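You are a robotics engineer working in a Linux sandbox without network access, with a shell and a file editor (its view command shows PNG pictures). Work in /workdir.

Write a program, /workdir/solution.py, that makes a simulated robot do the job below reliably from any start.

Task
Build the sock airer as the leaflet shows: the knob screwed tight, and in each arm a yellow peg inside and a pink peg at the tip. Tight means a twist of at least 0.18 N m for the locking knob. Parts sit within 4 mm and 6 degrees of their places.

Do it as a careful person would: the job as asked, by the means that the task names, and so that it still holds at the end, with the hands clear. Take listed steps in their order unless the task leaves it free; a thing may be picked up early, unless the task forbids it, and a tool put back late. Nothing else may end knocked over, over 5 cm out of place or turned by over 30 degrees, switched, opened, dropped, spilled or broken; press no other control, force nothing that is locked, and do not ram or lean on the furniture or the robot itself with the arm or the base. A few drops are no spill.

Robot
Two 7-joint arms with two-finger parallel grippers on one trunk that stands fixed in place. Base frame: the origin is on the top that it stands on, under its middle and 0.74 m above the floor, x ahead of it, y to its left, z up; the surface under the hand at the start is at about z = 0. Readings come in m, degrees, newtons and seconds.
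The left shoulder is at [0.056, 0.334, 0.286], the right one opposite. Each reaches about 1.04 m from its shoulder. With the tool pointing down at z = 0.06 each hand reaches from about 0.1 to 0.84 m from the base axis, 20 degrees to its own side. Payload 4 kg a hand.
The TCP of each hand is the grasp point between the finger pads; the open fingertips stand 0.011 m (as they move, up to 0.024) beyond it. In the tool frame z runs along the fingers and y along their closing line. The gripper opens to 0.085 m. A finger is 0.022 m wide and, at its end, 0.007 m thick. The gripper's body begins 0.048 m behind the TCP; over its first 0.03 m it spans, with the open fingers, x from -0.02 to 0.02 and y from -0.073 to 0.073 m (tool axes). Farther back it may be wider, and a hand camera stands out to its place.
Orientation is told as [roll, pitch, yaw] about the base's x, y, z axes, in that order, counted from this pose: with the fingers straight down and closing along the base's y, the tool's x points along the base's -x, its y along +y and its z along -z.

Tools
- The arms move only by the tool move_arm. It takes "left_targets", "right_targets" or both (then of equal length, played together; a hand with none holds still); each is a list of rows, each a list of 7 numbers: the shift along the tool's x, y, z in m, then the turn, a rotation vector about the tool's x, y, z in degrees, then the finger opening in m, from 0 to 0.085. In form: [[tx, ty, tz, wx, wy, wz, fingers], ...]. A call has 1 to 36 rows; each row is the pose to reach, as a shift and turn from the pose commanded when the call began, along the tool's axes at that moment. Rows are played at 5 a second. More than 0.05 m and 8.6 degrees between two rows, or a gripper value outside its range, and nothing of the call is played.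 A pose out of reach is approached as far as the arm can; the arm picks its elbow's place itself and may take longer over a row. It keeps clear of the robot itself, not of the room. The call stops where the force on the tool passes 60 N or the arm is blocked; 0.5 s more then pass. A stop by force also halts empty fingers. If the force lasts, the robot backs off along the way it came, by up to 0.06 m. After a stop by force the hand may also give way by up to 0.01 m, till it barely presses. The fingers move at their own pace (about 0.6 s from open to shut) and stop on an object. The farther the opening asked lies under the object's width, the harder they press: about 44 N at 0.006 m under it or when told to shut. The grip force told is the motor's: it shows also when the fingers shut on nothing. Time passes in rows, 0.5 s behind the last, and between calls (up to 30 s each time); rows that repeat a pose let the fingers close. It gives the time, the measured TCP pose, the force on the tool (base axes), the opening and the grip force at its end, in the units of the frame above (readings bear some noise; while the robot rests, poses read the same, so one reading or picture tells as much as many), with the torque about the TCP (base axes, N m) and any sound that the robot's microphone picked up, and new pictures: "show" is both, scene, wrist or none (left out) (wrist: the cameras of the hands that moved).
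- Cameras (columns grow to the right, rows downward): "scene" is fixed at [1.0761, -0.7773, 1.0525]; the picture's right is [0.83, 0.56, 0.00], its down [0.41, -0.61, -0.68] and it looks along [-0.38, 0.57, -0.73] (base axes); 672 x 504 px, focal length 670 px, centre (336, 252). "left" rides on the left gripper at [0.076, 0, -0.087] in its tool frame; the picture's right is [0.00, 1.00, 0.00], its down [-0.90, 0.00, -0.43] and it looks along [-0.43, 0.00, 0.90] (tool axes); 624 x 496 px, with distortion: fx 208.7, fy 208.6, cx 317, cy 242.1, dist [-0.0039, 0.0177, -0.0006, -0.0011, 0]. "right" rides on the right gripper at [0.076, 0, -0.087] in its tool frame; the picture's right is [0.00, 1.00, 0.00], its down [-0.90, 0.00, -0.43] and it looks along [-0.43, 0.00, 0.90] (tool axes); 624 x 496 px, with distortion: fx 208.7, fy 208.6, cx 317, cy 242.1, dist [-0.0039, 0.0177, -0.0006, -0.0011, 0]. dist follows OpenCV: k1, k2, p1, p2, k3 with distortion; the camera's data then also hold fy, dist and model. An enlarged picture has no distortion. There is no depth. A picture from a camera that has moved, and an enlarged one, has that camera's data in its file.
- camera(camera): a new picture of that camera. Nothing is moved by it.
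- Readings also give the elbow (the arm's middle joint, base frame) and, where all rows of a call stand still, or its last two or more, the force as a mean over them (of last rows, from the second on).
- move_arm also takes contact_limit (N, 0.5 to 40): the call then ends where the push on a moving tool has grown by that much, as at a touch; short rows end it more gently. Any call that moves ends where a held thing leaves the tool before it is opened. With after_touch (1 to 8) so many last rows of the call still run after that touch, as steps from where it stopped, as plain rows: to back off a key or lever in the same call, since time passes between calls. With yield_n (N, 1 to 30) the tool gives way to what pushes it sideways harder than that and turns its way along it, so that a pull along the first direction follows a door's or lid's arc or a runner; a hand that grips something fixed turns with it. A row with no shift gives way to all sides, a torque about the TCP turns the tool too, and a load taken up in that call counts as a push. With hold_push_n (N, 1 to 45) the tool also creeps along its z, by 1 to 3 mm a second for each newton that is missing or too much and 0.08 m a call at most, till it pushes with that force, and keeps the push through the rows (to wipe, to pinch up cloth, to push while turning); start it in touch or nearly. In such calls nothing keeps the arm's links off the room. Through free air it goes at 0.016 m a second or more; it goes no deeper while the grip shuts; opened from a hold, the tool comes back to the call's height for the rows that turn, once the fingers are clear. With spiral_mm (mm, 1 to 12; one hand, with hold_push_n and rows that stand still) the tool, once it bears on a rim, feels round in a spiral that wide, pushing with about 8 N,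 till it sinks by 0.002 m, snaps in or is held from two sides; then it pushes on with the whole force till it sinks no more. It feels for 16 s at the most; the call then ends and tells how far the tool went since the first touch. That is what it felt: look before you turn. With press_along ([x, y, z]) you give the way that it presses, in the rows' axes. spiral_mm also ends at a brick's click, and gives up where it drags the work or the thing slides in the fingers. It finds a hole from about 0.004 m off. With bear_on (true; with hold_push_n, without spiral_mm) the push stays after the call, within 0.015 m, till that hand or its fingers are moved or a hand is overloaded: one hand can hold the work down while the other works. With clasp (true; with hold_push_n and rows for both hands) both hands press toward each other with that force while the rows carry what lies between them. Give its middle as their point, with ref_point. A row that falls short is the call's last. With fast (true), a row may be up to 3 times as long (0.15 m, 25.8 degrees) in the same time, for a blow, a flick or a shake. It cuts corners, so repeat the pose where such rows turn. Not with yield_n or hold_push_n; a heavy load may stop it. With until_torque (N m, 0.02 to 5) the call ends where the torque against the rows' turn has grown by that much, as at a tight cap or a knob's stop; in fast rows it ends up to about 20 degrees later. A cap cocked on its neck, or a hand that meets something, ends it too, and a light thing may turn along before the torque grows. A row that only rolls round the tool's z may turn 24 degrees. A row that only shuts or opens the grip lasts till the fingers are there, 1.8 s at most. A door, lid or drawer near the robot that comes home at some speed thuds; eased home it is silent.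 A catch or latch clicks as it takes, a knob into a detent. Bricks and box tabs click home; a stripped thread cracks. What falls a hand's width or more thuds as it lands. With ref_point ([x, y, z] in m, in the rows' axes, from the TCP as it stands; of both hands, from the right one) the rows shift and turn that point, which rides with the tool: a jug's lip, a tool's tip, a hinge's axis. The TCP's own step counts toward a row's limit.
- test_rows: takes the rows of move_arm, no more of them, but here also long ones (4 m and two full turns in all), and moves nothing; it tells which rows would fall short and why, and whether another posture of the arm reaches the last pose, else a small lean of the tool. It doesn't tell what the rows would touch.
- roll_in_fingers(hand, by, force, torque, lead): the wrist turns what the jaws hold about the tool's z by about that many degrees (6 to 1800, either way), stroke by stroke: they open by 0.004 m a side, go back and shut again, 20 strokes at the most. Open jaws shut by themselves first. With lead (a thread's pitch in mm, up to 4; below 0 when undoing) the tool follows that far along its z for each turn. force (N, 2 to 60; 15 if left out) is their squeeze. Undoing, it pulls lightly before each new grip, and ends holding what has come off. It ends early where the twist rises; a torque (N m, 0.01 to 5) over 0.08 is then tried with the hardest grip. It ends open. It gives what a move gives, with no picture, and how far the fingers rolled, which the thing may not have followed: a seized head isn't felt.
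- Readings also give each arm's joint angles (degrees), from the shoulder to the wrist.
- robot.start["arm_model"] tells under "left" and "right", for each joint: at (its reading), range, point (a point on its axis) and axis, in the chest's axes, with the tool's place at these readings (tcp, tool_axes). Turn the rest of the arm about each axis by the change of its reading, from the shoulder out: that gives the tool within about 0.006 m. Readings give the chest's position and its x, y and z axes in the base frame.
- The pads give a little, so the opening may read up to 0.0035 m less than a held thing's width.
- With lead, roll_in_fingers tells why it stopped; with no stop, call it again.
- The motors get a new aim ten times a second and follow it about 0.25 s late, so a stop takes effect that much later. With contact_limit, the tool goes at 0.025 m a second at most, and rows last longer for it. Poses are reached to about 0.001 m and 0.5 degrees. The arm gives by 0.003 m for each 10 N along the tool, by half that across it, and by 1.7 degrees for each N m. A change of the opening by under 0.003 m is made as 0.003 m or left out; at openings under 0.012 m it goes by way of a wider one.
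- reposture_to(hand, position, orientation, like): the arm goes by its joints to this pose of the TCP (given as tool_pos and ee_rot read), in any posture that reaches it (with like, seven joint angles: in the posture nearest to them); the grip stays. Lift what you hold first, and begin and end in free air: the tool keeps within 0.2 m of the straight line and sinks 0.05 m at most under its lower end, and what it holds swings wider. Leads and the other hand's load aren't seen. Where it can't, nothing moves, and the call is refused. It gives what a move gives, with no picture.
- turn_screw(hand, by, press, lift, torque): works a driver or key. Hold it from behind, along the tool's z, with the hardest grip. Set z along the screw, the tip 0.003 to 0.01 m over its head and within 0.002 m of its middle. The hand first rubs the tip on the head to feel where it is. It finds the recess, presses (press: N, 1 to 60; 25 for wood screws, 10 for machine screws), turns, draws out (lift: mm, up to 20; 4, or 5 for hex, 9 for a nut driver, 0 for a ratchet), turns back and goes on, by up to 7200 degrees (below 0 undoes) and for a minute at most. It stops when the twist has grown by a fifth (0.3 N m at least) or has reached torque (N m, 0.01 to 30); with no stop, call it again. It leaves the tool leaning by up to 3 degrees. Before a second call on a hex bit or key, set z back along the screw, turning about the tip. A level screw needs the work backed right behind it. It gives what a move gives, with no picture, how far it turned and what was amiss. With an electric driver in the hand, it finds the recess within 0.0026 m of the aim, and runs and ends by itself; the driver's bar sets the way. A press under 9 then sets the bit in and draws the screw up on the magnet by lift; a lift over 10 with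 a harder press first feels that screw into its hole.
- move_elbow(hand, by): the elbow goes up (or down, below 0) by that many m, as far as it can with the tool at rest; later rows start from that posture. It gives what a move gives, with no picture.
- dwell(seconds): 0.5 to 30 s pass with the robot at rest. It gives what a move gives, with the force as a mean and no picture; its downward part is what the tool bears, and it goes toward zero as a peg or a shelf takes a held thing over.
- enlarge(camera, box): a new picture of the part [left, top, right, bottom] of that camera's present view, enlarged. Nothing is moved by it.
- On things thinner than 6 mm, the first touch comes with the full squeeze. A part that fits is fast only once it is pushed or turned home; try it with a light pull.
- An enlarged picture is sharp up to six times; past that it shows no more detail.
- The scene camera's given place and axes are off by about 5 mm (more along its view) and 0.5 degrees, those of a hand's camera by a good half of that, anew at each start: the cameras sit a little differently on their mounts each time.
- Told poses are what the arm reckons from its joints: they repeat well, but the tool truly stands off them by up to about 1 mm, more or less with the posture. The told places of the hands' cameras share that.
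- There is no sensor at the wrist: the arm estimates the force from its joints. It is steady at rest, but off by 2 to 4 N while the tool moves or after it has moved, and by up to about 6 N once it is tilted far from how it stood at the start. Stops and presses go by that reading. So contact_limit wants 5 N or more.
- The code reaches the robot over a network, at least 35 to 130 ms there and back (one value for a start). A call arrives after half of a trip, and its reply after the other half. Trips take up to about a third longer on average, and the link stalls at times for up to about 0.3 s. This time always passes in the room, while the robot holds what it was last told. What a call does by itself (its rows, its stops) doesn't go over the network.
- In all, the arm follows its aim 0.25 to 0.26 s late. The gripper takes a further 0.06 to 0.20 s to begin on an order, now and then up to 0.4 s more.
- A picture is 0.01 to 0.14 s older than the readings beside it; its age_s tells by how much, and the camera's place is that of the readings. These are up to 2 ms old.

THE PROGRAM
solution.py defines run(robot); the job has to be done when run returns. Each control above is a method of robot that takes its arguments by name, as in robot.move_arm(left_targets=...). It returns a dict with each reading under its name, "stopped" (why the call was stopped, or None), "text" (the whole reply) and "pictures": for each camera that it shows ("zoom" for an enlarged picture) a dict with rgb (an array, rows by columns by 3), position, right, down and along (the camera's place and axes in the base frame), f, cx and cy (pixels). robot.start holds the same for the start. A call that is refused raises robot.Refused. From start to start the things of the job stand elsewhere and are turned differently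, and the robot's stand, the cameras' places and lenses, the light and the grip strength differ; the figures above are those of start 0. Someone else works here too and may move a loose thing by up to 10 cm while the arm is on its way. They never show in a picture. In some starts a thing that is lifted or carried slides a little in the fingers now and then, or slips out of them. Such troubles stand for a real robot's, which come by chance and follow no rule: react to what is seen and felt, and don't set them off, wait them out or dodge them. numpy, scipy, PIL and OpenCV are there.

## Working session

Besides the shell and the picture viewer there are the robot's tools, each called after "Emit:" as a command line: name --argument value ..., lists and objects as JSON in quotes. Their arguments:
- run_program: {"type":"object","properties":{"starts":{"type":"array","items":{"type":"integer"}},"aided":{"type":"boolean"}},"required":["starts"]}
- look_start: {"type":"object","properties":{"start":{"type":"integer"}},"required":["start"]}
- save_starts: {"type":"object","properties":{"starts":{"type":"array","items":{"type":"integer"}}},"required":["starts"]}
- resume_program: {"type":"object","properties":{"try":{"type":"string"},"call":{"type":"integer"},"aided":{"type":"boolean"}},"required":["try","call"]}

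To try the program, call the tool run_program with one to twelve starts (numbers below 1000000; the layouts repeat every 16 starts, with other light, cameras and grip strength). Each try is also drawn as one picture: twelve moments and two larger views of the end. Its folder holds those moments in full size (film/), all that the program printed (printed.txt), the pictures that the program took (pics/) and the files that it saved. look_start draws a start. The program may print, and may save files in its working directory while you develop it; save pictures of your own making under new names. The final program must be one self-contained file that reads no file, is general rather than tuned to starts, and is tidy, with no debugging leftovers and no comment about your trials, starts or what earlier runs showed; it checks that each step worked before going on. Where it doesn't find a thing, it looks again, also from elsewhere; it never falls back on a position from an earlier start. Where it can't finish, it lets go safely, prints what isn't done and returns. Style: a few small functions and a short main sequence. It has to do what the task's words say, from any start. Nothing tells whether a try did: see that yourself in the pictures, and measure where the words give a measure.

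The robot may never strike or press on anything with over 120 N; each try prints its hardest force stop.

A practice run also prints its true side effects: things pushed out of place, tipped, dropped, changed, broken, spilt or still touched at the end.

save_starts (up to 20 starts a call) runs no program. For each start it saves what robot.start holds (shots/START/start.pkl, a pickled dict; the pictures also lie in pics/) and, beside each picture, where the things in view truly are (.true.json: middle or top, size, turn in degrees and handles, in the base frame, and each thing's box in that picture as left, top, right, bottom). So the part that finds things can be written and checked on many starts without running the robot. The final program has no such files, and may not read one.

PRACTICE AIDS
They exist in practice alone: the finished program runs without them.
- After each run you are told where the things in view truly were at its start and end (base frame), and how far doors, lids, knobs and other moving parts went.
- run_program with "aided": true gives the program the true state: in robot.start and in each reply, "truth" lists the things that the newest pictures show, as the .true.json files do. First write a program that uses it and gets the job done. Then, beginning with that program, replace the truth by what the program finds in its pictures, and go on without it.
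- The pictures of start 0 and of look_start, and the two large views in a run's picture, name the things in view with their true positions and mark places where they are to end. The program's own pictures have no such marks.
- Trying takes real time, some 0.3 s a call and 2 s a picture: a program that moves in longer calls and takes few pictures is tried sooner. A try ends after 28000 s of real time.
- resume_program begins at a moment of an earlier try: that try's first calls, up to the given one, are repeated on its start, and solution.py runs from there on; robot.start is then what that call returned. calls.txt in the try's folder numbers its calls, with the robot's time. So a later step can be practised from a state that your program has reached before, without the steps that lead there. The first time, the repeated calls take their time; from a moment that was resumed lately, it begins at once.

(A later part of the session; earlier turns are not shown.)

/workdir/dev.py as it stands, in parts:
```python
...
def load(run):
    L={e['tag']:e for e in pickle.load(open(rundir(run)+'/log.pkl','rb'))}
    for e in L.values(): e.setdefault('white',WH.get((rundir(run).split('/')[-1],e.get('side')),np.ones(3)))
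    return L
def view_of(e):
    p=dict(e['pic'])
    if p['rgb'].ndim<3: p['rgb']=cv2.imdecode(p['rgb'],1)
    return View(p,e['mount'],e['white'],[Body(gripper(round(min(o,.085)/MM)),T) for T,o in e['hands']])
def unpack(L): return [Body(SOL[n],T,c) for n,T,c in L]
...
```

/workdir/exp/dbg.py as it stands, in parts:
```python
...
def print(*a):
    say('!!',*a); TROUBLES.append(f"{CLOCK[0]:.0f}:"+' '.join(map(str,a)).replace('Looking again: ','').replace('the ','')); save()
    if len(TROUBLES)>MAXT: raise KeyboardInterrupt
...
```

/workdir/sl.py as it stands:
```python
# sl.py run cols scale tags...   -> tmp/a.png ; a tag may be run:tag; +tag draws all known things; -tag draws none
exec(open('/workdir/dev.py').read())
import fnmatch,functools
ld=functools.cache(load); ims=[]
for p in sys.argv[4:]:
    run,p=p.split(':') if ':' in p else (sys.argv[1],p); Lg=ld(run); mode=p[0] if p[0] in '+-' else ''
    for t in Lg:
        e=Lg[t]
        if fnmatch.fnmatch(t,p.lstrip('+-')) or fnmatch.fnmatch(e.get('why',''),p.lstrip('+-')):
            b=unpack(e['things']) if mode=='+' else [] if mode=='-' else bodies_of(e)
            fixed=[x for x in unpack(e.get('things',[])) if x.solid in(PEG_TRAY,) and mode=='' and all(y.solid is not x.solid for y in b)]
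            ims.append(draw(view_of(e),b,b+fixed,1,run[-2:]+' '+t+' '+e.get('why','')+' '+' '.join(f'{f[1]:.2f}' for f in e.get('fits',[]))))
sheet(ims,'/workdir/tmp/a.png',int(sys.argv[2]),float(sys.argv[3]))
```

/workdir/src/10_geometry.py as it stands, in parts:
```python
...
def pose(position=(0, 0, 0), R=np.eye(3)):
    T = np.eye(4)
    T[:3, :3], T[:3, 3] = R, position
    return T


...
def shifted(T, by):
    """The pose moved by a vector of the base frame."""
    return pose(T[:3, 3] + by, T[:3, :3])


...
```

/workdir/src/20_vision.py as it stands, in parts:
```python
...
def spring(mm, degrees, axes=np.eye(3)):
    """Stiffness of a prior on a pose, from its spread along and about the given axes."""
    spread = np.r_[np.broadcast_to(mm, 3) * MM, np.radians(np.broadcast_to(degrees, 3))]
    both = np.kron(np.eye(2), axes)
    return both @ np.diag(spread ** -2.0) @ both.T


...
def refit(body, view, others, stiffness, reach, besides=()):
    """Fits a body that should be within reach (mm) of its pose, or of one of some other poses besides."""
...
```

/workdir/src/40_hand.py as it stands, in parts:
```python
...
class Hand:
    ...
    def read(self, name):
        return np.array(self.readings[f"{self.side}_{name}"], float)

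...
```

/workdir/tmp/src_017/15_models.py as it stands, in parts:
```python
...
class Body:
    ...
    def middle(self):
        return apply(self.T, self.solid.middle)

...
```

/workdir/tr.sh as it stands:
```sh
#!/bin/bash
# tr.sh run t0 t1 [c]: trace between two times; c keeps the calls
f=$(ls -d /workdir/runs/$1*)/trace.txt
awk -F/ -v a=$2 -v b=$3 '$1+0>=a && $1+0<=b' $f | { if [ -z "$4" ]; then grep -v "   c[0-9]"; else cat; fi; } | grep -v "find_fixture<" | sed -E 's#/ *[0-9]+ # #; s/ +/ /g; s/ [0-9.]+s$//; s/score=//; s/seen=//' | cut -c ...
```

```bash
cd /workdir; W=160 ./tr.sh 020_start52 1182 1260 | grep -v ">>\|<< push"; W=160 ./tr.sh 020_start58 1060 1130 | grep -v ">>\|plan"; python3 sl.py 020_start52 3 0.62 v20[1-6] 020_start58:v18[7-9]
```

```text
1182.8 << enter [ 0.8 -0.6 0.6]
1194.1 fit v198 held_fit<measure_held pinkPEG p=[519.6 39.6 143.9] yaw=78.7 tilt=0.5 0.95 27 cov=1.00 d=[-0. 0.3 0.9 -0.1 -0. 0. ]
1196.3 fit v199 measure_seat<inspect ARM p=[501.7 -53.3 130.7] yaw=78.9 tilt=0.0 0.80 127 cov=1.00 d=[-1.1 -3.7 0.1 0. -0. 0. ]
1196.3 truth yellow sock peg [0.511, -0.002, 0.132] -105.0 1 [0.108, 0.156]
1196.3 fit v200 seated_fit<inspect pinkPEG p=[519.1 37.2 147.4] yaw=77.9 tilt=0.4 0.52 74 cov=1.00 d=[-0.3 0.4 3.5 -0.2 0.3 -1. ]
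1196.3 fit v200 seated_fit<inspect pinkPEG p=[519.2 37.4 147. ] yaw=77.9 tilt=0.5 0.54 74 cov=1.00 d=[-0.3 0.6 6.4 -0.3 0.4 -1. ]
1196.3 fit v200 seated_fit<inspect pinkPEG p=[519.1 37.1 147.7] yaw=77.9 tilt=0.3 0.52 74 cov=1.00 d=[-0.4 0.3 -0.9 -0. 0.3 -1. ]
1196.3 fit v200 seated_fit<inspect pinkPEG p=[519. 36.7 148.3] yaw=77.8 tilt=0.2 0.50 74 cov=1.00 d=[-0.4 -0. -8.3 -0.2 0.2 -1. ]
1196.3 fit v200 seated_fit<inspect pinkPEG p=[518.7 36.4 149.1] yaw=78.0 tilt=1.0 0.50 74 cov=1.00 d=[ -0.7 -0.4 -15.5 0.3 0.9 -0.9]
1196.3 fit v200 seated_fit<inspect pinkPEG p=[517.8 36.9 166.6] yaw=79.7 tilt=1.0 0.22 88 cov=0.94 d=[-1.6 0.1 -6. -0. 1. 0.8]
1196.3 << inspect home False
1198.4 fit v201 measure_seat<inspect ARM p=[501.7 -53.3 130.7] yaw=78.9 tilt=0.0 0.83 127 cov=1.00 d=[ 0. -0. 0.1 0. -0. 0. ]
1198.4 truth yellow sock peg [0.511, -0.002, 0.132] -105.0 1 [0.108, 0.156]
1198.4 fit v202 seated_fit<inspect pinkPEG p=[519.3 37.1 147.8] yaw=77.8 tilt=0.4 0.49 74 cov=1.00 d=[-0.1 0.3 0.8 0. -0.4 -1.1]
1198.4 fit v202 seated_fit<inspect pinkPEG p=[519.5 38.3 145. ] yaw=77.7 tilt=1.1 0.64 74 cov=1.00 d=[ 0.1 1.5 4.4 -1. 0.5 -1.2]
1198.4 fit v202 seated_fit<inspect pinkPEG p=[519.3 37.1 148. ] yaw=77.8 tilt=0.5 0.49 74 cov=1.00 d=[-0.2 0.3 -0.6 0.2 -0.5 -1.1]
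1198.4 fit v202 seated_fit<inspect pinkPEG p=[519.1 36.6 148.9] yaw=77.7 tilt=0.5 0.46 74 cov=1.00 d=[-0.3 -0.2 -7.7 -0.1 -0.5 -1.1]
1198.4 fit v202 seated_fit<inspect pinkPEG p=[518.7 36.3 149.7] yaw=77.9 tilt=1.0 0.43 74 cov=1.00 d=[ -0.7 -0.5 -14.9 0.4 0.9 -1. ]
1198.4 fit v202 seated_fit<inspect pinkPEG p=[518.9 36.7 167.3] yaw=78.3 tilt=2.6 0.25 86 cov=0.96 d=[-0.5 -0.1 -5.3 -0.8 -2.4 -0.6]
1198.4 << inspect home False
1212.5 fit v203 measure_seat<inspect ARM p=[501.3 -53.6 130.7] yaw=78.0 tilt=0.0 0.81 134 cov=1.00 d=[-0.4 -0.3 0.1 -0. 0. -0.9]
1212.5 truth yellow sock peg [0.511, -0.001, 0.132] -106.0 1 [0.108, 0.156]
1212.5 fit v204 seated_fit<inspect pinkPEG p=[520.3 36.5 147.1] yaw=77.4 tilt=0.6 0.52 74 cov=1.00 d=[-0.1 0.3 2. -0.5 -0.4 -0.5]
1212.5 fit v204 seated_fit<inspect pinkPEG p=[520.5 37.3 145.3] yaw=77.3 tilt=0.9 0.58 74 cov=1.00 d=[ 0.1 1.1 4.7 -0.9 -0. -0.7]
1212.5 fit v204 seated_fit<inspect pinkPEG p=[520.2 36.3 147.6] yaw=77.5 tilt=0.5 0.49 74 cov=1.00 d=[-0.2 0.1 -1. -0.2 -0.5 -0.5]
1212.5 fit v204 seated_fit<inspect pinkPEG p=[520.1 35.9 148.4] yaw=77.5 tilt=0.6 0.47 73 cov=1.00 d=[-0.3 -0.3 -8.2 -0.2 -0.6 -0.5]
1212.5 fit v204 seated_fit<inspect pinkPEG p=[519.7 35.6 149.4] yaw=77.7 tilt=0.7 0.49 71 cov=1.00 d=[ -0.7 -0.6 -15.2 0.4 0.6 -0.3]
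1212.5 fit v204 seated_fit<inspect pinkPEG p=[519.2 36.1 164.9] yaw=78.5 tilt=0.4 0.24 81 cov=0.97 d=[-1.2 -0.1 -7.7 0.1 0.4 0.5]
1212.5 << inspect home False
1214.0 fit v205 measure_seat<inspect ARM p=[501.4 -53.6 130.7] yaw=78.0 tilt=0.0 0.81 127 cov=1.00 d=[ 0.1 -0.1 0.1 -0. -0. 0. ]
1214.0 truth yellow sock peg [0.511, -0.001, 0.132] -106.0 1 [0.108, 0.156]
1214.0 fit v206 seated_fit<inspect pinkPEG p=[520.5 36.7 146.4] yaw=77.4 tilt=0.8 0.53 74 cov=1.00 d=[-0. 0.6 1.1 -0.7 -0.3 -0.5]
1214.0 fit v206 seated_fit<inspect pinkPEG p=[520.7 37.4 144.7] yaw=77.5 tilt=1.2 0.60 74 cov=1.00 d=[ 0.2 1.3 4.1 -1.1 -0.2 -0.5]
1214.0 fit v206 seated_fit<inspect pinkPEG p=[520.3 36.2 147.6] yaw=77.6 tilt=0.5 0.47 74 cov=1.00 d=[-0.2 0.1 -1. -0.1 -0.4 -0.4]
1214.0 fit v206 seated_fit<inspect pinkPEG p=[520.2 35.8 148.5] yaw=77.6 tilt=0.5 0.46 74 cov=1.00 d=[-0.3 -0.3 -8.1 -0.1 -0.5 -0.4]
1214.0 fit v206 seated_fit<inspect pinkPEG p=[520. 35.7 152.9] yaw=78.1 tilt=0.5 0.43 76 cov=1.00 d=[ -0.5 -0.4 -11.7 0. -0.5 0.1]
1214.0 fit v206 seated_fit<inspect pinkPEG p=[519.3 36. 164.9] yaw=78.3 tilt=0.6 0.22 84 cov=0.97 d=[-1.2 -0.1 -7.7 0.3 0.5 0.3]
1214.0 << inspect home False
1228.8 fit v207 measure_seat<inspect ARM p=[500.8 -56.2 130.6] yaw=78.1 tilt=0.1 0.81 132 cov=1.00 d=[-0.6 -2.6 -0. -0.1 0. 0.1]
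1228.8 truth yellow sock peg [0.511, -0.001, 0.132] -106.0 1 [0.108, 0.156]
1228.8 fit v208 seated_fit<inspect pinkPEG p=[519.6 34.1 151.3] yaw=77.7 tilt=0.3 0.43 75 cov=1.00 d=[-0.2 0.5 6.6 0. -0.3 -0.4]
1228.8 fit v208 seated_fit<inspect pinkPEG p=[519.6 34.3 150.9] yaw=77.7 tilt=0.2 0.44 74 cov=1.00 d=[-0.1 0.7 10.3 0. -0.2 -0.4]
1228.8 fit v208 seated_fit<inspect pinkPEG p=[519.5 33.9 151.7] yaw=77.7 tilt=0.4 0.43 75 cov=1.00 d=[-0.2 0.3 3.1 0. -0.4 -0.4]
1228.8 fit v208 seated_fit<inspect pinkPEG p=[519.4 33.5 152.6] yaw=77.7 tilt=0.5 0.42 75 cov=1.00 d=[-0.3 -0.1 -4. -0.3 -0.4 -0.4]
1228.8 fit v208 seated_fit<inspect pinkPEG p=[519.2 33.4 158.9] yaw=78.2 tilt=0.8 0.39 80 cov=1.00 d=[-0.5 -0.2 -5.7 0. -0.8 0.1]
1228.8 fit v208 seated_fit<inspect pinkPEG p=[519.1 33.1 159.9] yaw=78.2 tilt=0.9 0.38 80 cov=1.00 d=[ -0.6 -0.5 -12.7 0.1 -0.9 0.1]
1228.8 << inspect home False
1230.3 fit v209 measure_seat<inspect ARM p=[501. -54.5 130.7] yaw=78.1 tilt=0.0 0.83 131 cov=1.00 d=[ 0.2 1.8 0.1 -0. 0. 0. ]
1230.3 truth yellow sock peg [0.511, -0.001, 0.132] -106.0 1 [0.108, 0.156]
1230.3 fit v210 seated_fit<inspect pinkPEG p=[519.7 35.4 148.6] yaw=77.9 tilt=0.6 0.46 74 cov=1.00 d=[-0.2 -0. -2.3 -0.2 -0.5 -0.3]
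1230.3 fit v210 seated_fit<inspect pinkPEG p=[519.9 35.9 147.4] yaw=77.8 tilt=0.6 0.48 74 cov=1.00 d=[-0. 0.5 6.8 -0.2 -0.6 -0.3]
1230.3 fit v210 seated_fit<inspect pinkPEG p=[519.7 35.5 148.4] yaw=77.9 tilt=0.6 0.46 74 cov=1.00 d=[-0.2 0.1 -0.2 -0.1 -0.6 -0.3]
1230.3 fit v210 seated_fit<inspect pinkPEG p=[519.6 35.1 149.1] yaw=77.9 tilt=0.6 0.45 74 cov=1.00 d=[-0.3 -0.3 -7.5 -0.2 -0.5 -0.3]
1230.3 fit v210 seated_fit<inspect pinkPEG p=[519.2 34.8 150. ] yaw=78.0 tilt=1.1 0.44 74 cov=1.00 d=[ -0.7 -0.6 -14.6 0.4 1. -0.1]
1230.3 fit v210 seated_fit<inspect pinkPEG p=[518.6 35.3 166. ] yaw=78.7 tilt=1.2 0.24 85 cov=0.96 d=[-1.3 -0.1 -6.6 0.4 1.1 0.6]
1230.3 << inspect home False
1245.1 fit v211 measure_seat<inspect ARM p=[501. -55. 130.6] yaw=78.0 tilt=0.1 0.83 132 cov=1.00 d=[-0. -0.5 0. -0.1 0. -0.1]
1245.1 truth yellow sock peg [0.511, -0.002, 0.132] -106.0 1 [0.108, 0.156]
1245.1 fit v212 seated_fit<inspect pinkPEG p=[519.8 35. 149. ] yaw=77.9 tilt=0.4 0.43 74 cov=1.00 d=[-0.3 0.2 1.6 -0. -0.4 -0.2]
1245.1 fit v212 seated_fit<inspect pinkPEG p=[519.8 35.3 148.4] yaw=78.0 tilt=0.4 0.45 74 cov=1.00 d=[-0.2 0.4 7.8 -0.3 -0.1 -0. ]
1245.1 fit v212 seated_fit<inspect pinkPEG p=[519.8 35. 149.1] yaw=77.9 tilt=0.4 0.43 74 cov=1.00 d=[-0.3 0.1 0.5 -0.1 -0.4 -0.2]
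1245.1 fit v212 seated_fit<inspect pinkPEG p=[519.7 34.6 149.9] yaw=77.9 tilt=0.5 0.43 74 cov=1.00 d=[-0.4 -0.2 -6.7 0.1 -0.5 -0.2]
1245.1 fit v212 seated_fit<inspect pinkPEG p=[519.5 34.5 155. ] yaw=78.3 tilt=0.6 0.41 77 cov=1.00 d=[-0.6 -0.3 -9.6 0. -0.6 0.3]
1245.1 fit v212 seated_fit<inspect pinkPEG p=[519. 34.7 164. ] yaw=78.8 tilt=0.3 0.23 83 cov=0.98 d=[-1. -0.1 -8.6 -0.1 -0.3 0.8]
1245.1 << inspect home False
1246.6 fit v213 measure_seat<inspect ARM p=[501. -55.1 130.6] yaw=78.0 tilt=0.1 0.78 132 cov=1.00 d=[-0. -0.1 -0. -0.1 0. 0. ]
1246.6 truth yellow sock peg [0.511, -0.002, 0.132] -106.0 1 [0.108, 0.156]
1246.6 fit v214 seated_fit<inspect pinkPEG p=[519.8 34.9 149.5] yaw=77.9 tilt=0.4 0.46 74 cov=1.00 d=[-0.3 0.2 1.1 0. -0.4 -0.1]
1246.6 fit v214 seated_fit<inspect pinkPEG p=[519.9 35.2 148.8] yaw=77.9 tilt=0.4 0.46 74 cov=1.00 d=[-0.2 0.5 8.2 -0.2 -0.3 -0.1]
1246.6 fit v214 seated_fit<inspect pinkPEG p=[519.8 34.9 149.5] yaw=77.9 tilt=0.4 0.46 74 cov=1.00 d=[-0.3 0.2 0.9 0. -0.4 -0.1]
1246.6 fit v214 seated_fit<inspect pinkPEG p=[519.7 34.5 150.2] yaw=77.9 tilt=0.4 0.46 74 cov=1.00 d=[-0.4 -0.2 -6.4 -0.2 -0.3 -0.1]
1246.6 fit v214 seated_fit<inspect pinkPEG p=[519.5 34.4 155.4] yaw=78.4 tilt=0.5 0.42 77 cov=1.00 d=[-0.5 -0.4 -9.2 0.1 -0.5 0.4]
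1246.6 fit v214 seated_fit<inspect pinkPEG p=[519.4 34. 156.4] yaw=78.4 tilt=0.7 0.41 78 cov=1.00 d=[ -0.6 -0.7 -16.2 0.2 -0.6 0.4]
1246.6 << inspect home False
1069.6 << push 0.008289491538722589
1070.5 fit v205 measure_seat<inspect ARM p=[505.3 -59.3 130.9] yaw=81.2 tilt=0.1 0.19 309 cov=1.00 d=[-4.7 -0. 0.3 0.1 -0. 0.8]
1070.5 truth yellow sock peg [0.512, -0.012, 0.132] 84.0 1 [0.108, 0.156]
1070.5 fit v206 seated_fit<inspect yellowPEG p=[516.9 -9.1 154. ] yaw=83.9 tilt=7.4 0.65 77 cov=1.00 d=[-1.4 1. 7.1 0. 7.4 3.5]
1070.5 fit v206 seated_fit<inspect yellowPEG p=[516.1 -7.8 151. ] yaw=83.4 tilt=5.5 0.65 77 cov=1.00 d=[-2.3 2.3 10.4 0.5 5.5 3.1]
1070.5 fit v206 seated_fit<inspect yellowPEG p=[516.4 -7.6 151.9] yaw=83.4 tilt=6.0 0.64 77 cov=1.00 d=[-1.9 2.5 3.3 0.6 6. 3. ]
1070.5 fit v206 seated_fit<inspect yellowPEG p=[516.6 -7.4 152.7] yaw=83.4 tilt=6.5 0.63 77 cov=1.00 d=[-1.7 2.7 -3.9 0.7 6.5 3.1]
1070.5 fit v206 seated_fit<inspect yellowPEG p=[517. -6.9 153.8] yaw=82.7 tilt=7.5 0.61 78 cov=1.00 d=[ -1.3 3.3 -10.8 2.6 7. 2.4]
1070.5 fit v206 seated_fit<inspect yellowPEG p=[519.1 -10.5 159.7] yaw=82.7 tilt=0.4 0.24 86 cov=0.96 d=[ 0.8 -0.4 -12.9 0.4 0.1 2.3]
1070.5 << inspect home False
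1072.0 fit v207 measure_seat<inspect ARM p=[505.1 -61.1 130.9] yaw=81.3 tilt=0.1 0.18 297 cov=1.00 d=[-4.8 -1.8 0.3 0.1 -0. 0.9]
1072.0 truth yellow sock peg [0.512, -0.012, 0.132] 84.0 1 [0.108, 0.156]
1072.0 fit v208 seated_fit<inspect yellowPEG p=[516.4 -7.2 153.1] yaw=83.7 tilt=5.4 0.60 77 cov=1.00 d=[-1.9 2.9 -1. 0.5 5.4 3.3]
1072.0 fit v208 seated_fit<inspect yellowPEG p=[515.8 -7.5 151.6] yaw=84.0 tilt=5.0 0.64 76 cov=1.00 d=[-2.5 2.6 11. 0.5 4.9 3.6]
1072.0 fit v208 seated_fit<inspect yellowPEG p=[516.3 -6.8 152.9] yaw=83.3 tilt=6.1 0.62 77 cov=1.00 d=[-2. 3.3 4.3 2.8 5.4 3. ]
1072.0 fit v208 seated_fit<inspect yellowPEG p=[516.5 -6.9 153.4] yaw=83.5 tilt=5.9 0.61 77 cov=1.00 d=[-1.8 3.2 -3.2 1.7 5.6 3.2]
1072.0 fit v208 seated_fit<inspect yellowPEG p=[516.8 -6.7 154.2] yaw=83.4 tilt=6.2 0.60 77 cov=1.00 d=[ -1.5 3.4 -10.4 1.7 6. 3.1]
1072.0 fit v208 seated_fit<inspect yellowPEG p=[518.6 -9.8 159.1] yaw=79.1 tilt=2.8 0.20 81 cov=0.97 d=[ 0.3 0.3 -13.5 -0.1 2.8 -1.3]
1072.0 << inspect home False
1083.3 << push 0.014133413237708047
1084.4 fit v209 measure_seat<inspect ARM p=[505.1 -59.3 130.8] yaw=81.4 tilt=0.0 0.19 305 cov=1.00 d=[-4.8 0. 0.2 -0. -0. 1. ]
1084.4 truth yellow sock peg [0.512, -0.012, 0.132] 84.0 1 [0.108, 0.156]
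1084.4 fit v210 seated_fit<inspect yellowPEG p=[516.1 -6.9 152.2] yaw=83.1 tilt=6.0 0.55 77 cov=1.00 d=[-2.2 3.2 0.6 1.6 5.8 2.7]
1084.4 fit v210 seated_fit<inspect yellowPEG p=[515.7 -6.9 151.4] yaw=82.9 tilt=6.3 0.62 77 cov=1.00 d=[-2.6 3.2 10.8 2.9 5.6 2.6]
1084.4 fit v210 seated_fit<inspect yellowPEG p=[516. -6.7 152.2] yaw=82.9 tilt=6.7 0.61 77 cov=1.00 d=[-2.3 3.4 3.6 2.9 6. 2.6]
1084.4 fit v210 seated_fit<inspect yellowPEG p=[516.2 -6.8 152.7] yaw=83.1 tilt=6.3 0.55 77 cov=1.00 d=[-2.1 3.3 -3.9 1.5 6.1 2.7]
1084.4 fit v210 seated_fit<inspect yellowPEG p=[518.1 -8.7 154.4] yaw=84.3 tilt=0.8 0.39 81 cov=1.00 d=[ -0.2 1.4 -10.2 -0.6 0.5 3.9]
1084.4 fit v210 seated_fit<inspect yellowPEG p=[518.7 -9.6 160. ] yaw=83.1 tilt=0.5 0.25 86 cov=0.97 d=[ 0.4 0.6 -12.6 0.3 -0.3 2.7]
1093.0 fit v211 measure_seat<inspect ARM p=[506.4 -63.7 130.3] yaw=80.0 tilt=0.1 0.16 271 cov=1.00 d=[-3.6 -4.4 -0.3 -0.1 -0. -0.4]
1093.0 truth yellow sock peg [0.512, -0.012, 0.132] 84.0 1 [0.108, 0.156]
1093.0 fit v212 seated_fit<inspect yellowPEG p=[512.7 -12.1 141.5] yaw=85.1 tilt=1.3 0.91 78 cov=1.00 d=[ -5.6 -2. -10.1 -1.1 -0.7 4.8]
1095.5 fit v213 measure_seat<inspect ARM p=[506.2 -63. 130.8] yaw=81.7 tilt=0.1 0.18 290 cov=1.00 d=[-3.8 -3.7 0.2 0.1 -0. 1.3]
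1095.5 truth yellow sock peg [0.512, -0.012, 0.132] 84.0 1 [0.108, 0.156]
1095.5 fit v214 seated_fit<inspect yellowPEG p=[516.7 -13. 147.3] yaw=83.8 tilt=1.2 0.49 89 cov=1.00 d=[-1.6 -2.9 -4.4 0.5 1.1 3.4]
1095.5 fit v214 seated_fit<inspect yellowPEG p=[515.6 -13.9 146.4] yaw=80.8 tilt=0.3 0.43 91 cov=1.00 d=[-2.7 -3.7 5.8 -0.3 0.2 0.4]
1095.5 fit v214 seated_fit<inspect yellowPEG p=[516.5 -13. 147. ] yaw=83.8 tilt=1.1 0.49 90 cov=1.00 d=[-1.8 -2.9 -1.6 0.4 1.1 3.5]
1095.5 fit v214 seated_fit<inspect yellowPEG p=[516.7 -13.1 147.2] yaw=83.8 tilt=1.2 0.47 91 cov=1.00 d=[-1.6 -2.9 -9.4 0.4 1.1 3.4]
1095.5 fit v214 seated_fit<inspect yellowPEG p=[517.9 -10.9 164.3] yaw=82.8 tilt=0.6 0.17 102 cov=0.80 d=[-0.4 -0.8 -0.3 0.6 0. 2.4]
1095.5 fit v214 seated_fit<inspect yellowPEG p=[517.9 -10.6 173.1] yaw=80.2 tilt=1.2 0.09 125 cov=0.73 d=[-0.4 -0.5 0.5 0.2 1.2 -0.1]
1095.5 << inspect home False
1104.0 fit v215 measure_seat<inspect ARM p=[508. -60.4 130.7] yaw=80.7 tilt=0.0 0.17 305 cov=1.00 d=[-2. -1. 0.1 -0. -0. 0.3]
1104.0 truth yellow sock peg [0.512, -0.012, 0.132] 84.0 1 [0.108, 0.156]
1104.0 fit v216 seated_fit<inspect yellowPEG p=[516.3 -7.6 152.9] yaw=83.5 tilt=5.4 0.59 77 cov=1.00 d=[-2. 2.6 5.9 0.4 5.4 3.1]
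1104.0 fit v216 seated_fit<inspect yellowPEG p=[516. -7.7 152.3] yaw=83.7 tilt=5.2 0.63 77 cov=1.00 d=[-2.3 2.4 11.7 0.4 5.2 3.3]
1104.0 fit v216 seated_fit<inspect yellowPEG p=[516.4 -7.5 153.1] yaw=83.5 tilt=5.5 0.59 77 cov=1.00 d=[-1.9 2.6 4.5 0.4 5.5 3.1]
1104.0 fit v216 seated_fit<inspect yellowPEG p=[517.1 -8.9 155.9] yaw=83.9 tilt=7.3 0.60 77 cov=1.00 d=[-1.2 1.3 -0.7 0.3 7.3 3.5]
1104.0 fit v216 seated_fit<inspect yellowPEG p=[517. -6.8 154.9] yaw=83.0 tilt=6.7 0.59 78 cov=1.00 d=[-1.3 3.3 -9.7 2.1 6.4 2.7]
1104.0 fit v216 seated_fit<inspect yellowPEG p=[518.3 -8.9 157.6] yaw=79.9 tilt=2.6 0.30 81 cov=1.00 d=[ -0. 1.2 -15. -0.4 2.6 -0.4]
1104.0 << inspect home False
1116.0 << push 0.013545143533322231
1117.0 fit v217 measure_seat<inspect ARM p=[505.3 -59.4 130.8] yaw=81.3 tilt=0.0 0.18 303 cov=1.00 d=[-4.6 -0.1 0.2 -0. -0. 0.9]
1117.0 truth yellow sock peg [0.512, -0.012, 0.132] 84.0 1 [0.108, 0.156]
1117.0 fit v218 seated_fit<inspect yellowPEG p=[516.4 -7.4 152.5] yaw=82.8 tilt=4.9 0.53 77 cov=1.00 d=[-1.9 2.8 0.3 0.4 4.9 2.4]
1117.0 fit v218 seated_fit<inspect yellowPEG p=[516. -7.1 151.8] yaw=83.2 tilt=6.0 0.62 77 cov=1.00 d=[-2.3 3. 11.2 2.7 5.4 2.9]
1117.0 fit v218 seated_fit<inspect yellowPEG p=[516.2 -7.2 152.3] yaw=83.2 tilt=5.6 0.57 77 cov=1.00 d=[-2.1 2.9 3.7 1.6 5.4 2.8]
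1117.0 fit v218 seated_fit<inspect yellowPEG p=[516.5 -7. 153.1] yaw=83.1 tilt=6.1 0.55 78 cov=1.00 d=[-1.8 3.1 -3.5 1.7 5.8 2.8]
1117.0 fit v218 seated_fit<inspect yellowPEG p=[516.8 -6.8 153.8] yaw=83.0 tilt=6.3 0.53 78 cov=1.00 d=[ -1.5 3.3 -10.8 1.7 6.1 2.7]
1117.0 fit v218 seated_fit<inspect yellowPEG p=[518.4 -8.9 157.4] yaw=78.9 tilt=1.7 0.27 82 cov=1.00 d=[ 0.1 1.2 -15.2 -0.7 1.5 -1.5]
1117.0 << inspect home False
1118.4 fit v219 measure_seat<inspect ARM p=[505.3 -59.2 130.8] yaw=81.2 tilt=0.0 0.19 303 cov=1.00 d=[-4.7 0.1 0.2 0. -0. 0.9]
1118.4 truth yellow sock peg [0.512, -0.012, 0.132] 84.0 1 [0.108, 0.156]
1118.4 fit v220 seated_fit<inspect yellowPEG p=[516.3 -7. 152.6] yaw=83.4 tilt=5.4 0.62 76 cov=1.00 d=[-2. 3.1 0.8 1.6 5.2 3.1]
1118.4 fit v220 seated_fit<inspect yellowPEG p=[515.8 -7.5 151.3] yaw=83.8 tilt=4.5 0.63 76 cov=1.00 d=[-2.5 2.6 10.7 0.3 4.5 3.4]
1118.4 fit v220 seated_fit<inspect yellowPEG p=[516.3 -6.8 152.5] yaw=83.2 tilt=5.9 0.61 77 cov=1.00 d=[-2.1 3.3 3.9 2.7 5.2 2.9]
1118.4 fit v220 seated_fit<inspect yellowPEG p=[516.5 -6.9 153.1] yaw=83.4 tilt=5.6 0.61 77 cov=1.00 d=[-1.8 3.3 -3.5 1.6 5.4 3.1]
1118.4 fit v220 seated_fit<inspect yellowPEG p=[516.7 -6.7 153.9] yaw=83.4 tilt=6.0 0.60 77 cov=1.00 d=[ -1.6 3.4 -10.7 1.6 5.8 3.1]
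1118.4 fit v220 seated_fit<inspect yellowPEG p=[518.5 -9.7 158.9] yaw=79.8 tilt=3.3 0.20 81 cov=0.97 d=[ 0.2 0.4 -13.7 0.1 3.3 -0.6]
1118.4 << inspect home False
1129.6 << push 0.013682415410052242
```

View /workdir/tmp/a.png

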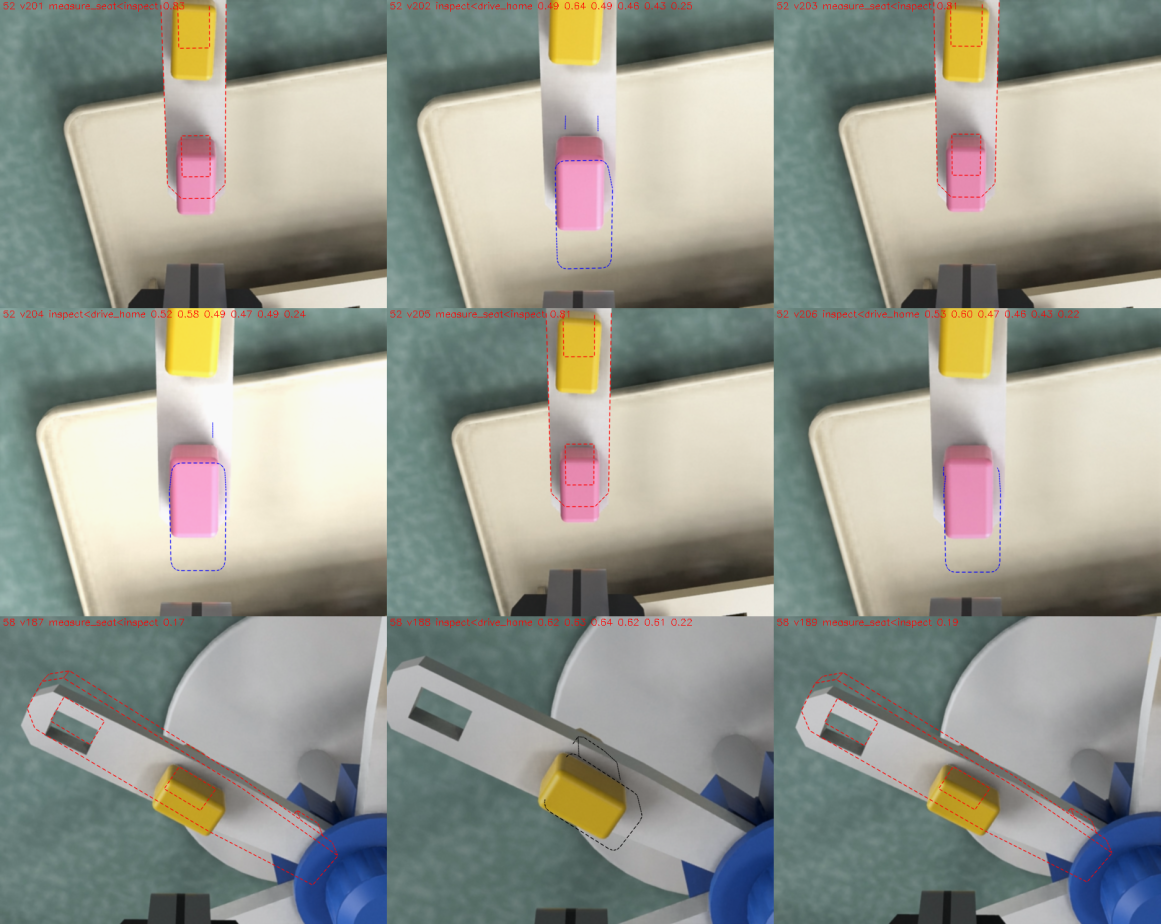

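```bash
cd /workdir && cat > tmp/t24.py <<'E'
exec(open('/workdir/dev.py').read())
def seated2(part,home,view,others,lat=4,reach=8):
    fits=[]
    for height in np.arange(0,0.03,0.008):
        fits.append(refit(part.at(shifted(home,Z*height)),view,others,spring((lat,lat,4),(1.5,2,4),home[:3,:3]),reach))
        if fits[-1].score>0.75 and fits[-1].covered>0.95: break
    return max(fits,key=lambda f:f.evidence)
for run in sys.argv[1:]:
    L=load(run); out=[]
    for t,e in L.items():
        if not e['why'].startswith('inspect') or not e['bodies'] or e['bodies'][0][0]!='PEG': continue
        v=view_of(e); th=unpack(e['things']); pegs=[b for b in th if b.solid is PEG]
        part=min(pegs,key=lambda b:np.linalg.norm(b.middle-e['point'])); others=[b for b in th if b is not part]
        arm=min([b for b in th if b.solid is ARM],key=lambda b:np.linalg.norm(b.middle[:2]-part.middle[:2]))
        home=arm.T@pose(((INNER_HOLE if part.colour=='yellow' else OUTER_HOLE)*MM,0,0.01))
        f=seated2(part,home,v,others); tr=''
        if e.get('truth'):
            T=e['truth'] if isinstance(e['truth'],list) else e['truth']['things']; x=min(T,key=lambda x:np.linalg.norm(np.array(x['centre'])-e['point']))
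            if part.colour in x['name']: tr=f"[{x['foot_top_z'][1]*1e3-156:.0f}]"
        out.append(f"{t}:{(f.T[2,3]-home[2,3])*1e3:.1f}{tr}/{f.score:.2f}")
    print(run,*out)
E
python3 tmp/t24.py 020_start52 020_start55 020_start62 & python3 tmp/t24.py 020_start58 017_start49 017_start53 017_start48 017_start50; wait
```

```text
020_start52 v105:-0.1[0]/0.97 v112:0.7/0.95 v119:-0.1/0.98 v126:-0.4/0.93 v133:-0.6[0]/0.95 v144:-1.4/0.96 v172:-0.2[0]/0.76 v200:1.2/0.86 v202:1.3/0.87 v204:-0.2/0.75 v206:0.9/0.75 v208:-0.5/0.77 v210:-1.2/0.81 v212:-0.3/0.77 v214:0.1/0.78 v216:-0.9/0.85 v218:-0.7/0.79 v220:-0.6/0.84 v222:-0.6/0.83 v224:0.2/0.79 v226:-0.1/0.80 v228:-0.3/0.80 v230:0.4/0.88 v232:-0.5/0.81 v251:0.0[1]/0.84 v258:0.7[1]/0.85 v265:-0.6[1]/0.80 v272:0.8/0.87
020_start55 v104:-0.3[0]/0.92 v111:-0.1/0.94 v118:0.1[1]/0.88 v125:3.1[4]/0.93 v127:3.0[4]/0.91 v129:-0.5[0]/0.93 v136:-0.0[1]/0.91 v166:0.2[0]/0.86 v184:2.3[2]/0.83 v186:1.9[2]/0.82 v188:0.0[0]/0.74 v202:13.4[16]/0.62 v204:12.6[16]/0.61 v206:1.4[0]/0.68 v213:1.0/0.83 v220:6.0[6]/0.75 v222:5.8[6]/0.77 v224:0.2[0]/0.73 v231:2.2/0.81 v238:1.3[1]/0.83 v241:0.5/0.67
020_start62 v354:0.1[1]/0.99 v361:0.7[1]/0.98 v368:0.9/0.97 v375:2.1[3]/0.91 v377:2.0[3]/0.88 v379:-0.8[0]/0.98 v386:0.3[1]/0.99
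020_start58 v104:0.0[1]/0.97 v106:-0.0[1]/0.90 v113:0.1[1]/0.98 v120:-0.3[0]/0.93 v127:-1.0/0.96 v134:-0.8[1]/0.96 v136:0.7[1]/0.95 v138:-0.8[1]/0.87 v140:0.3[1]/0.96 v142:-0.5[0]/0.95 v144:-0.6[0]/0.97 v146:-0.3[0]/0.95 v148:-1.0[0]/0.97 v150:-0.3[0]/0.94 v152:-0.6[0]/0.95 v154:-0.9[0]/0.98 v156:-0.3[0]/0.96 v158:-0.9[0]/0.98 v160:-0.5[0]/0.95 v162:-0.6[0]/0.95 v164:-0.4[0]/0.95 v166:-1.0[0]/0.98 v168:-0.1[0]/0.94 v170:-0.5[0]/0.94 v172:-0.9[0]/0.96 v174:-0.8[0]/0.97 v176:-0.4[0]/0.93 v178:-1.0[0]/0.97 v180:-1.2[0]/0.98 v182:-1.0[0]/0.97 v184:-0.5[0]/0.94 v186:-0.2[0]/0.95 v188:-0.2[0]/0.94 v190:-0.4[0]/0.93 v192:-1.1[0]/0.97 v194:-1.0[0]/0.97 v196:-1.1[0]/0.97 v198:-0.3[0]/0.93 v200:-0.5[0]/0.94 v202:-0.2[0]/0.95 v204:-0.5[0]/0.91 v206:-0.2[0]/0.94 v208:-0.2[0]/0.94 v210:-0.6[0]/0.94 v212:-0.0[0]/0.95 v214:-0.5[0]/0.91 v216:0.0[0]/0.93 v218:-0.3[0]/0.94 v220:-0.4[0]/0.94 v222:-0.5[0]/0.94 v224:-0.5[0]/0.95 v226:-0.3[0]/0.96 v228:-0.4[0]/0.90 v230:-0.2[0]/0.92 v232:-0.3[0]/0.95 v234:-0.2[0]/0.93 v236:-0.4[0]/0.94 v238:-0.8[0]/0.97 v240:-1.0[0]/0.97 v242:-0.5[0]/0.94 v244:0.1[0]/0.96 v246:-0.3[0]/0.88
017_start49 v104:-0.2/0.95 v111:0.3/0.94 v118:-1.6/0.95 v125:0.4/0.92 v132:1.3/0.87 v143:1.2/0.96 v151:0.3/0.84 v158:-0.2/0.76 v165:0.1/0.82 v172:1.0/0.80 v179:-0.5/0.91 v186:1.8/0.86 v189:1.5/0.88
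017_start53 v102:-0.3/0.92 v109:-0.1/0.94 v116:0.8/0.91 v123:1.2/0.96 v130:0.7/0.93 v140:11.2/0.85 v142:11.7/0.93 v144:4.7/0.95 v146:4.8/0.94 v148:1.3/0.96 v156:17.7/0.73 v158:15.8/0.78 v160:15.6/0.73 v162:15.8/0.76 v164:15.9/0.76 v166:15.6/0.75 v168:15.0/0.76 v170:15.1/0.73 v172:14.8/0.76 v174:14.8/0.77 v176:15.5/0.75 v178:15.5/0.75 v180:15.0/0.76 v182:15.7/0.74 v184:14.9/0.77 v186:14.5/0.75 v188:14.6/0.75 v190:14.4/0.76 v192:15.8/0.76 v194:15.2/0.74 v196:15.3/0.76 v198:15.0/0.76 v200:15.1/0.76 v202:15.0/0.75 v204:15.0/0.77 v206:14.7/0.76 v208:14.2/0.76 v210:15.4/0.75 v212:14.4/0.77 v214:14.4/0.76 v216:15.3/0.76 v218:14.7/0.77 v220:14.1/0.75 v222:15.4/0.74 v224:14.7/0.74 v226:15.1/0.72 v228:14.0/0.75 v230:14.2/0.77 v232:13.7/0.76 v234:13.4/0.76 v236:14.1/0.76 v238:14.2/0.77 v240:14.0/0.77 v242:14.7/0.76 v244:14.4/0.76 v246:14.4/0.77 v248:13.4/0.75 v250:14.6/0.76 v252:13.6/0.75 v254:13.9/0.75 v256:13.5/0.75 v258:13.8/0.75 v260:13.5/0.79 v262:13.9/0.76 v264:14.9/0.75 v266:13.7/0.77 v268:13.2/0.77 v270:14.4/0.76 v272:14.1/0.75 v274:13.7/0.79 v276:13.8/0.77 v278:13.6/0.76 v280:13.6/0.75 v282:13.6/0.76 v284:14.5/0.75 v286:13.4/0.76 v288:13.0/0.77 v290:13.2/0.76 v292:13.3/0.76 v294:13.4/0.78 v296:13.1/0.76 v298:13.3/0.78 v300:13.3/0.78 v302:13.4/0.76 v304:12.8/0.76 v306:13.3/0.78 v308:13.2/0.77 v310:13.6/0.78 v312:12.8/0.76 v314:13.1/0.77 v316:12.9/0.76 v318:13.3/0.75 v320:12.9/0.77 v322:13.2/0.79 v324:12.6/0.78 v326:13.3/0.79 v328:13.6/0.77 v330:13.1/0.79 v332:13.2/0.79 v334:12.7/0.76 v336:13.2/0.78 v338:13.2/0.77 v340:12.8/0.76 v342:13.1/0.78 v344:13.1/0.76 v346:13.3/0.77 v348:12.9/0.78 v350:13.0/0.77 v352:12.9/0.76 v354:13.3/0.79 v356:13.1/0.77
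017_start48 v167:6.7/0.96 v169:5.9/0.86 v171:-0.1/0.95 v191:1.5/0.93 v198:4.5/0.96 v200:4.3/0.96 v202:3.0/0.94 v204:3.1/0.95 v206:2.5/0.97 v208:2.3/0.96 v210:2.1/0.95 v212:2.0/0.97 v214:2.0/0.95 v216:2.0/0.95 v218:1.5/0.97 v225:1.9/0.93 v232:1.7/0.97 v271:3.8/0.87 v273:4.0/0.91 v275:0.6/0.66 v307:7.4/0.84 v309:6.8/0.85 v311:5.4/0.84 v313:5.0/0.82 v315:5.4/0.83 v317:5.4/0.85 v319:4.7/0.81 v321:5.0/0.81 v323:4.5/0.78 v325:5.0/0.81 v327:5.0/0.83 v329:4.9/0.83 v331:5.1/0.82 v333:5.0/0.84 v335:5.3/0.83 v337:5.0/0.88 v339:4.5/0.82 v341:5.2/0.88 v343:4.6/0.85 v345:4.9/0.88 v347:5.0/0.85 v349:4.2/0.84 v351:4.6/0.86 v353:4.0/0.84 v355:4.8/0.87 v357:4.7/0.87 v359:4.3/0.88 v361:4.1/0.84 v363:4.5/0.86 v365:4.7/0.89 v367:4.2/0.89 v369:4.0/0.87 v371:4.3/0.88 v373:4.0/0.84 v375:4.1/0.86 v377:4.0/0.88 v379:3.7/0.87 v381:4.0/0.86 v383:3.9/0.89 v385:3.9/0.87 v387:3.9/0.88 v389:3.7/0.89 v391:3.8/0.88 v393:3.9/0.87 v395:3.8/0.90 v397:4.1/0.90 v399:3.8/0.88 v401:3.9/0.90 v403:3.7/0.89 v405:3.8/0.88 v407:3.8/0.89 v409:3.6/0.89 v411:3.8/0.87 v413:3.5/0.87 v415:3.8/0.89 v417:3.7/0.88 v419:3.5/0.88 v421:3.8/0.89 v423:3.6/0.88 v425:3.4/0.89 v427:3.4/0.87 v429:3.6/0.89 v431:3.3/0.89 v433:3.5/0.90 v435:3.4/0.89 v437:3.4/0.88 v439:3.6/0.88 v441:3.4/0.88 v443:3.1/0.87 v445:3.1/0.87 v447:3.1/0.88 v449:3.0/0.86 v451:3.7/0.89 v453:3.2/0.89 v455:3.2/0.87 v457:3.3/0.89 v459:3.4/0.89 v461:3.1/0.89 v463:3.4/0.89 v465:2.7/0.87 v467:3.2/0.90 v469:2.7/0.87 v471:3.0/0.88 v473:3.2/0.88 v475:3.1/0.88 v477:2.7/0.87 v479:3.0/0.87 v481:2.9/0.87 v483:2.6/0.88 v485:2.7/0.88 v487:3.0/0.89 v489:2.7/0.88 v491:2.9/0.88 v493:2.7/0.88 v495:3.1/0.90
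017_start50 v138:0.7/0.97 v147:5.6/0.61 v149:5.9/0.59 v151:6.4/0.49 v153:3.0/0.21 v155:4.7/0.39 v183:-0.6/0.97 v190:0.5/0.94 v197:0.9/0.95 v204:0.3/0.93 v211:2.0/0.98
```

```bash
cd /workdir && python3 - <<'E'
exec(open('/workdir/dev.py').read())
for run in ['020_start52','020_start55','020_start58','020_start62']:
    L=load(run); last=None; print(run)
    for t,e in L.items():
        if e.get('truth') and e['why'].startswith(('review','inspect','measure_seat')):
            th=e['truth'] if isinstance(e['truth'],list) else e['truth']['things']
            hub=[x for x in th if 'hub' in x['name']]; arms=[x for x in th if x['name']=='airer arm' and x['centre'][2]>0.1]
            if not hub or len(arms)<4: continue
            d=sorted((round((x['yaw']-hub[0]['yaw'])/60)%6,round((x['yaw']-hub[0]['yaw']+30)%60-30)) for x in arms)
            s=(hub[0]['yaw'],[b for a,b in d])
            if last is None or len(s[1])==len(last[1]) and max(abs(np.array(s[1])-last[1]))>1 or e['why'].startswith('review'): print('  ',t,e['why'],s); last=s
E
W=150 ./tr.sh 020_start58 640 830 c | grep -E ">> (insert|drive|enter)|push<|trim<push|<< " | cut -c1-110 | head -0
```

```text
020_start52
   v72 measure_seat<sight_seat (14.0, [0, 0, 0, 0])
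   v90 review<mount_all (16.0, [0, 0, 0, 0, 0])
   v98 review<mount_all (16.0, [0, 0, 0, 1, 0])
   v118 measure_seat<inspect (16.0, [0, 0, 0, -1, -1])
   v125 measure_seat<inspect (16.0, [0, 2, 0, -1, -1])
   v143 measure_seat<inspect (17.0, [-1, 3, 3, -1, -1])
   v145 review<mount_all (17.0, [-1, 3, 3, -1, -1])
   v171 measure_seat<inspect (16.0, [2, 2, 3, -1, -1])
   v199 measure_seat<inspect (17.0, [0, 1, 2, -1, -2])
   v223 measure_seat<inspect (18.0, [0, 0, 0, -1, -1])
   v250 measure_seat<inspect (16.0, [1, 1, 0, 1, 0])
   v273 review<mount_all (16.0, [1, 1, 0, 0, 0])
020_start55
   v75 measure_seat<sight_seat (76.0, [0, 0, 0, 0])
   v89 review<mount_all (77.0, [0, 0, 0, 0, 0])
   v97 review<mount_all (77.0, [0, 0, 0, 0, 0])
   v167 review<mount_all (76.0, [1, 1, 0, 0, 0])
   v201 measure_seat<inspect (77.0, [1, 2, 2, 0, -1])
   v239 review<mount_all (76.0, [1, 1, 1, -1, -1])
020_start58
   v75 measure_seat<sight_seat (-39.0, [0, 0, 0, 0])
   v89 review<mount_all (-39.0, [0, 0, 0, 0, 0])
   v97 review<mount_all (-40.0, [0, 0, 0, 0, 0])
   v103 measure_seat<inspect (-40.0, [-5, 0, 0, 0, 0])
   v133 measure_seat<inspect (-40.0, [-4, 6, 0, 1, -1])
020_start62
   v102 measure_seat<sight_seat (47.0, [0, 0, 0, 0])
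   v338 review<mount_all (46.0, [0, 0, 0, 0, 0])
   v347 review<mount_all (46.0, [0, 0, 0, 0, 0])
   v367 measure_seat<inspect (46.0, [2, 0, 0, 0, -1])
   v385 measure_seat<inspect (46.0, [1, 4, 0, 0, -2])
```

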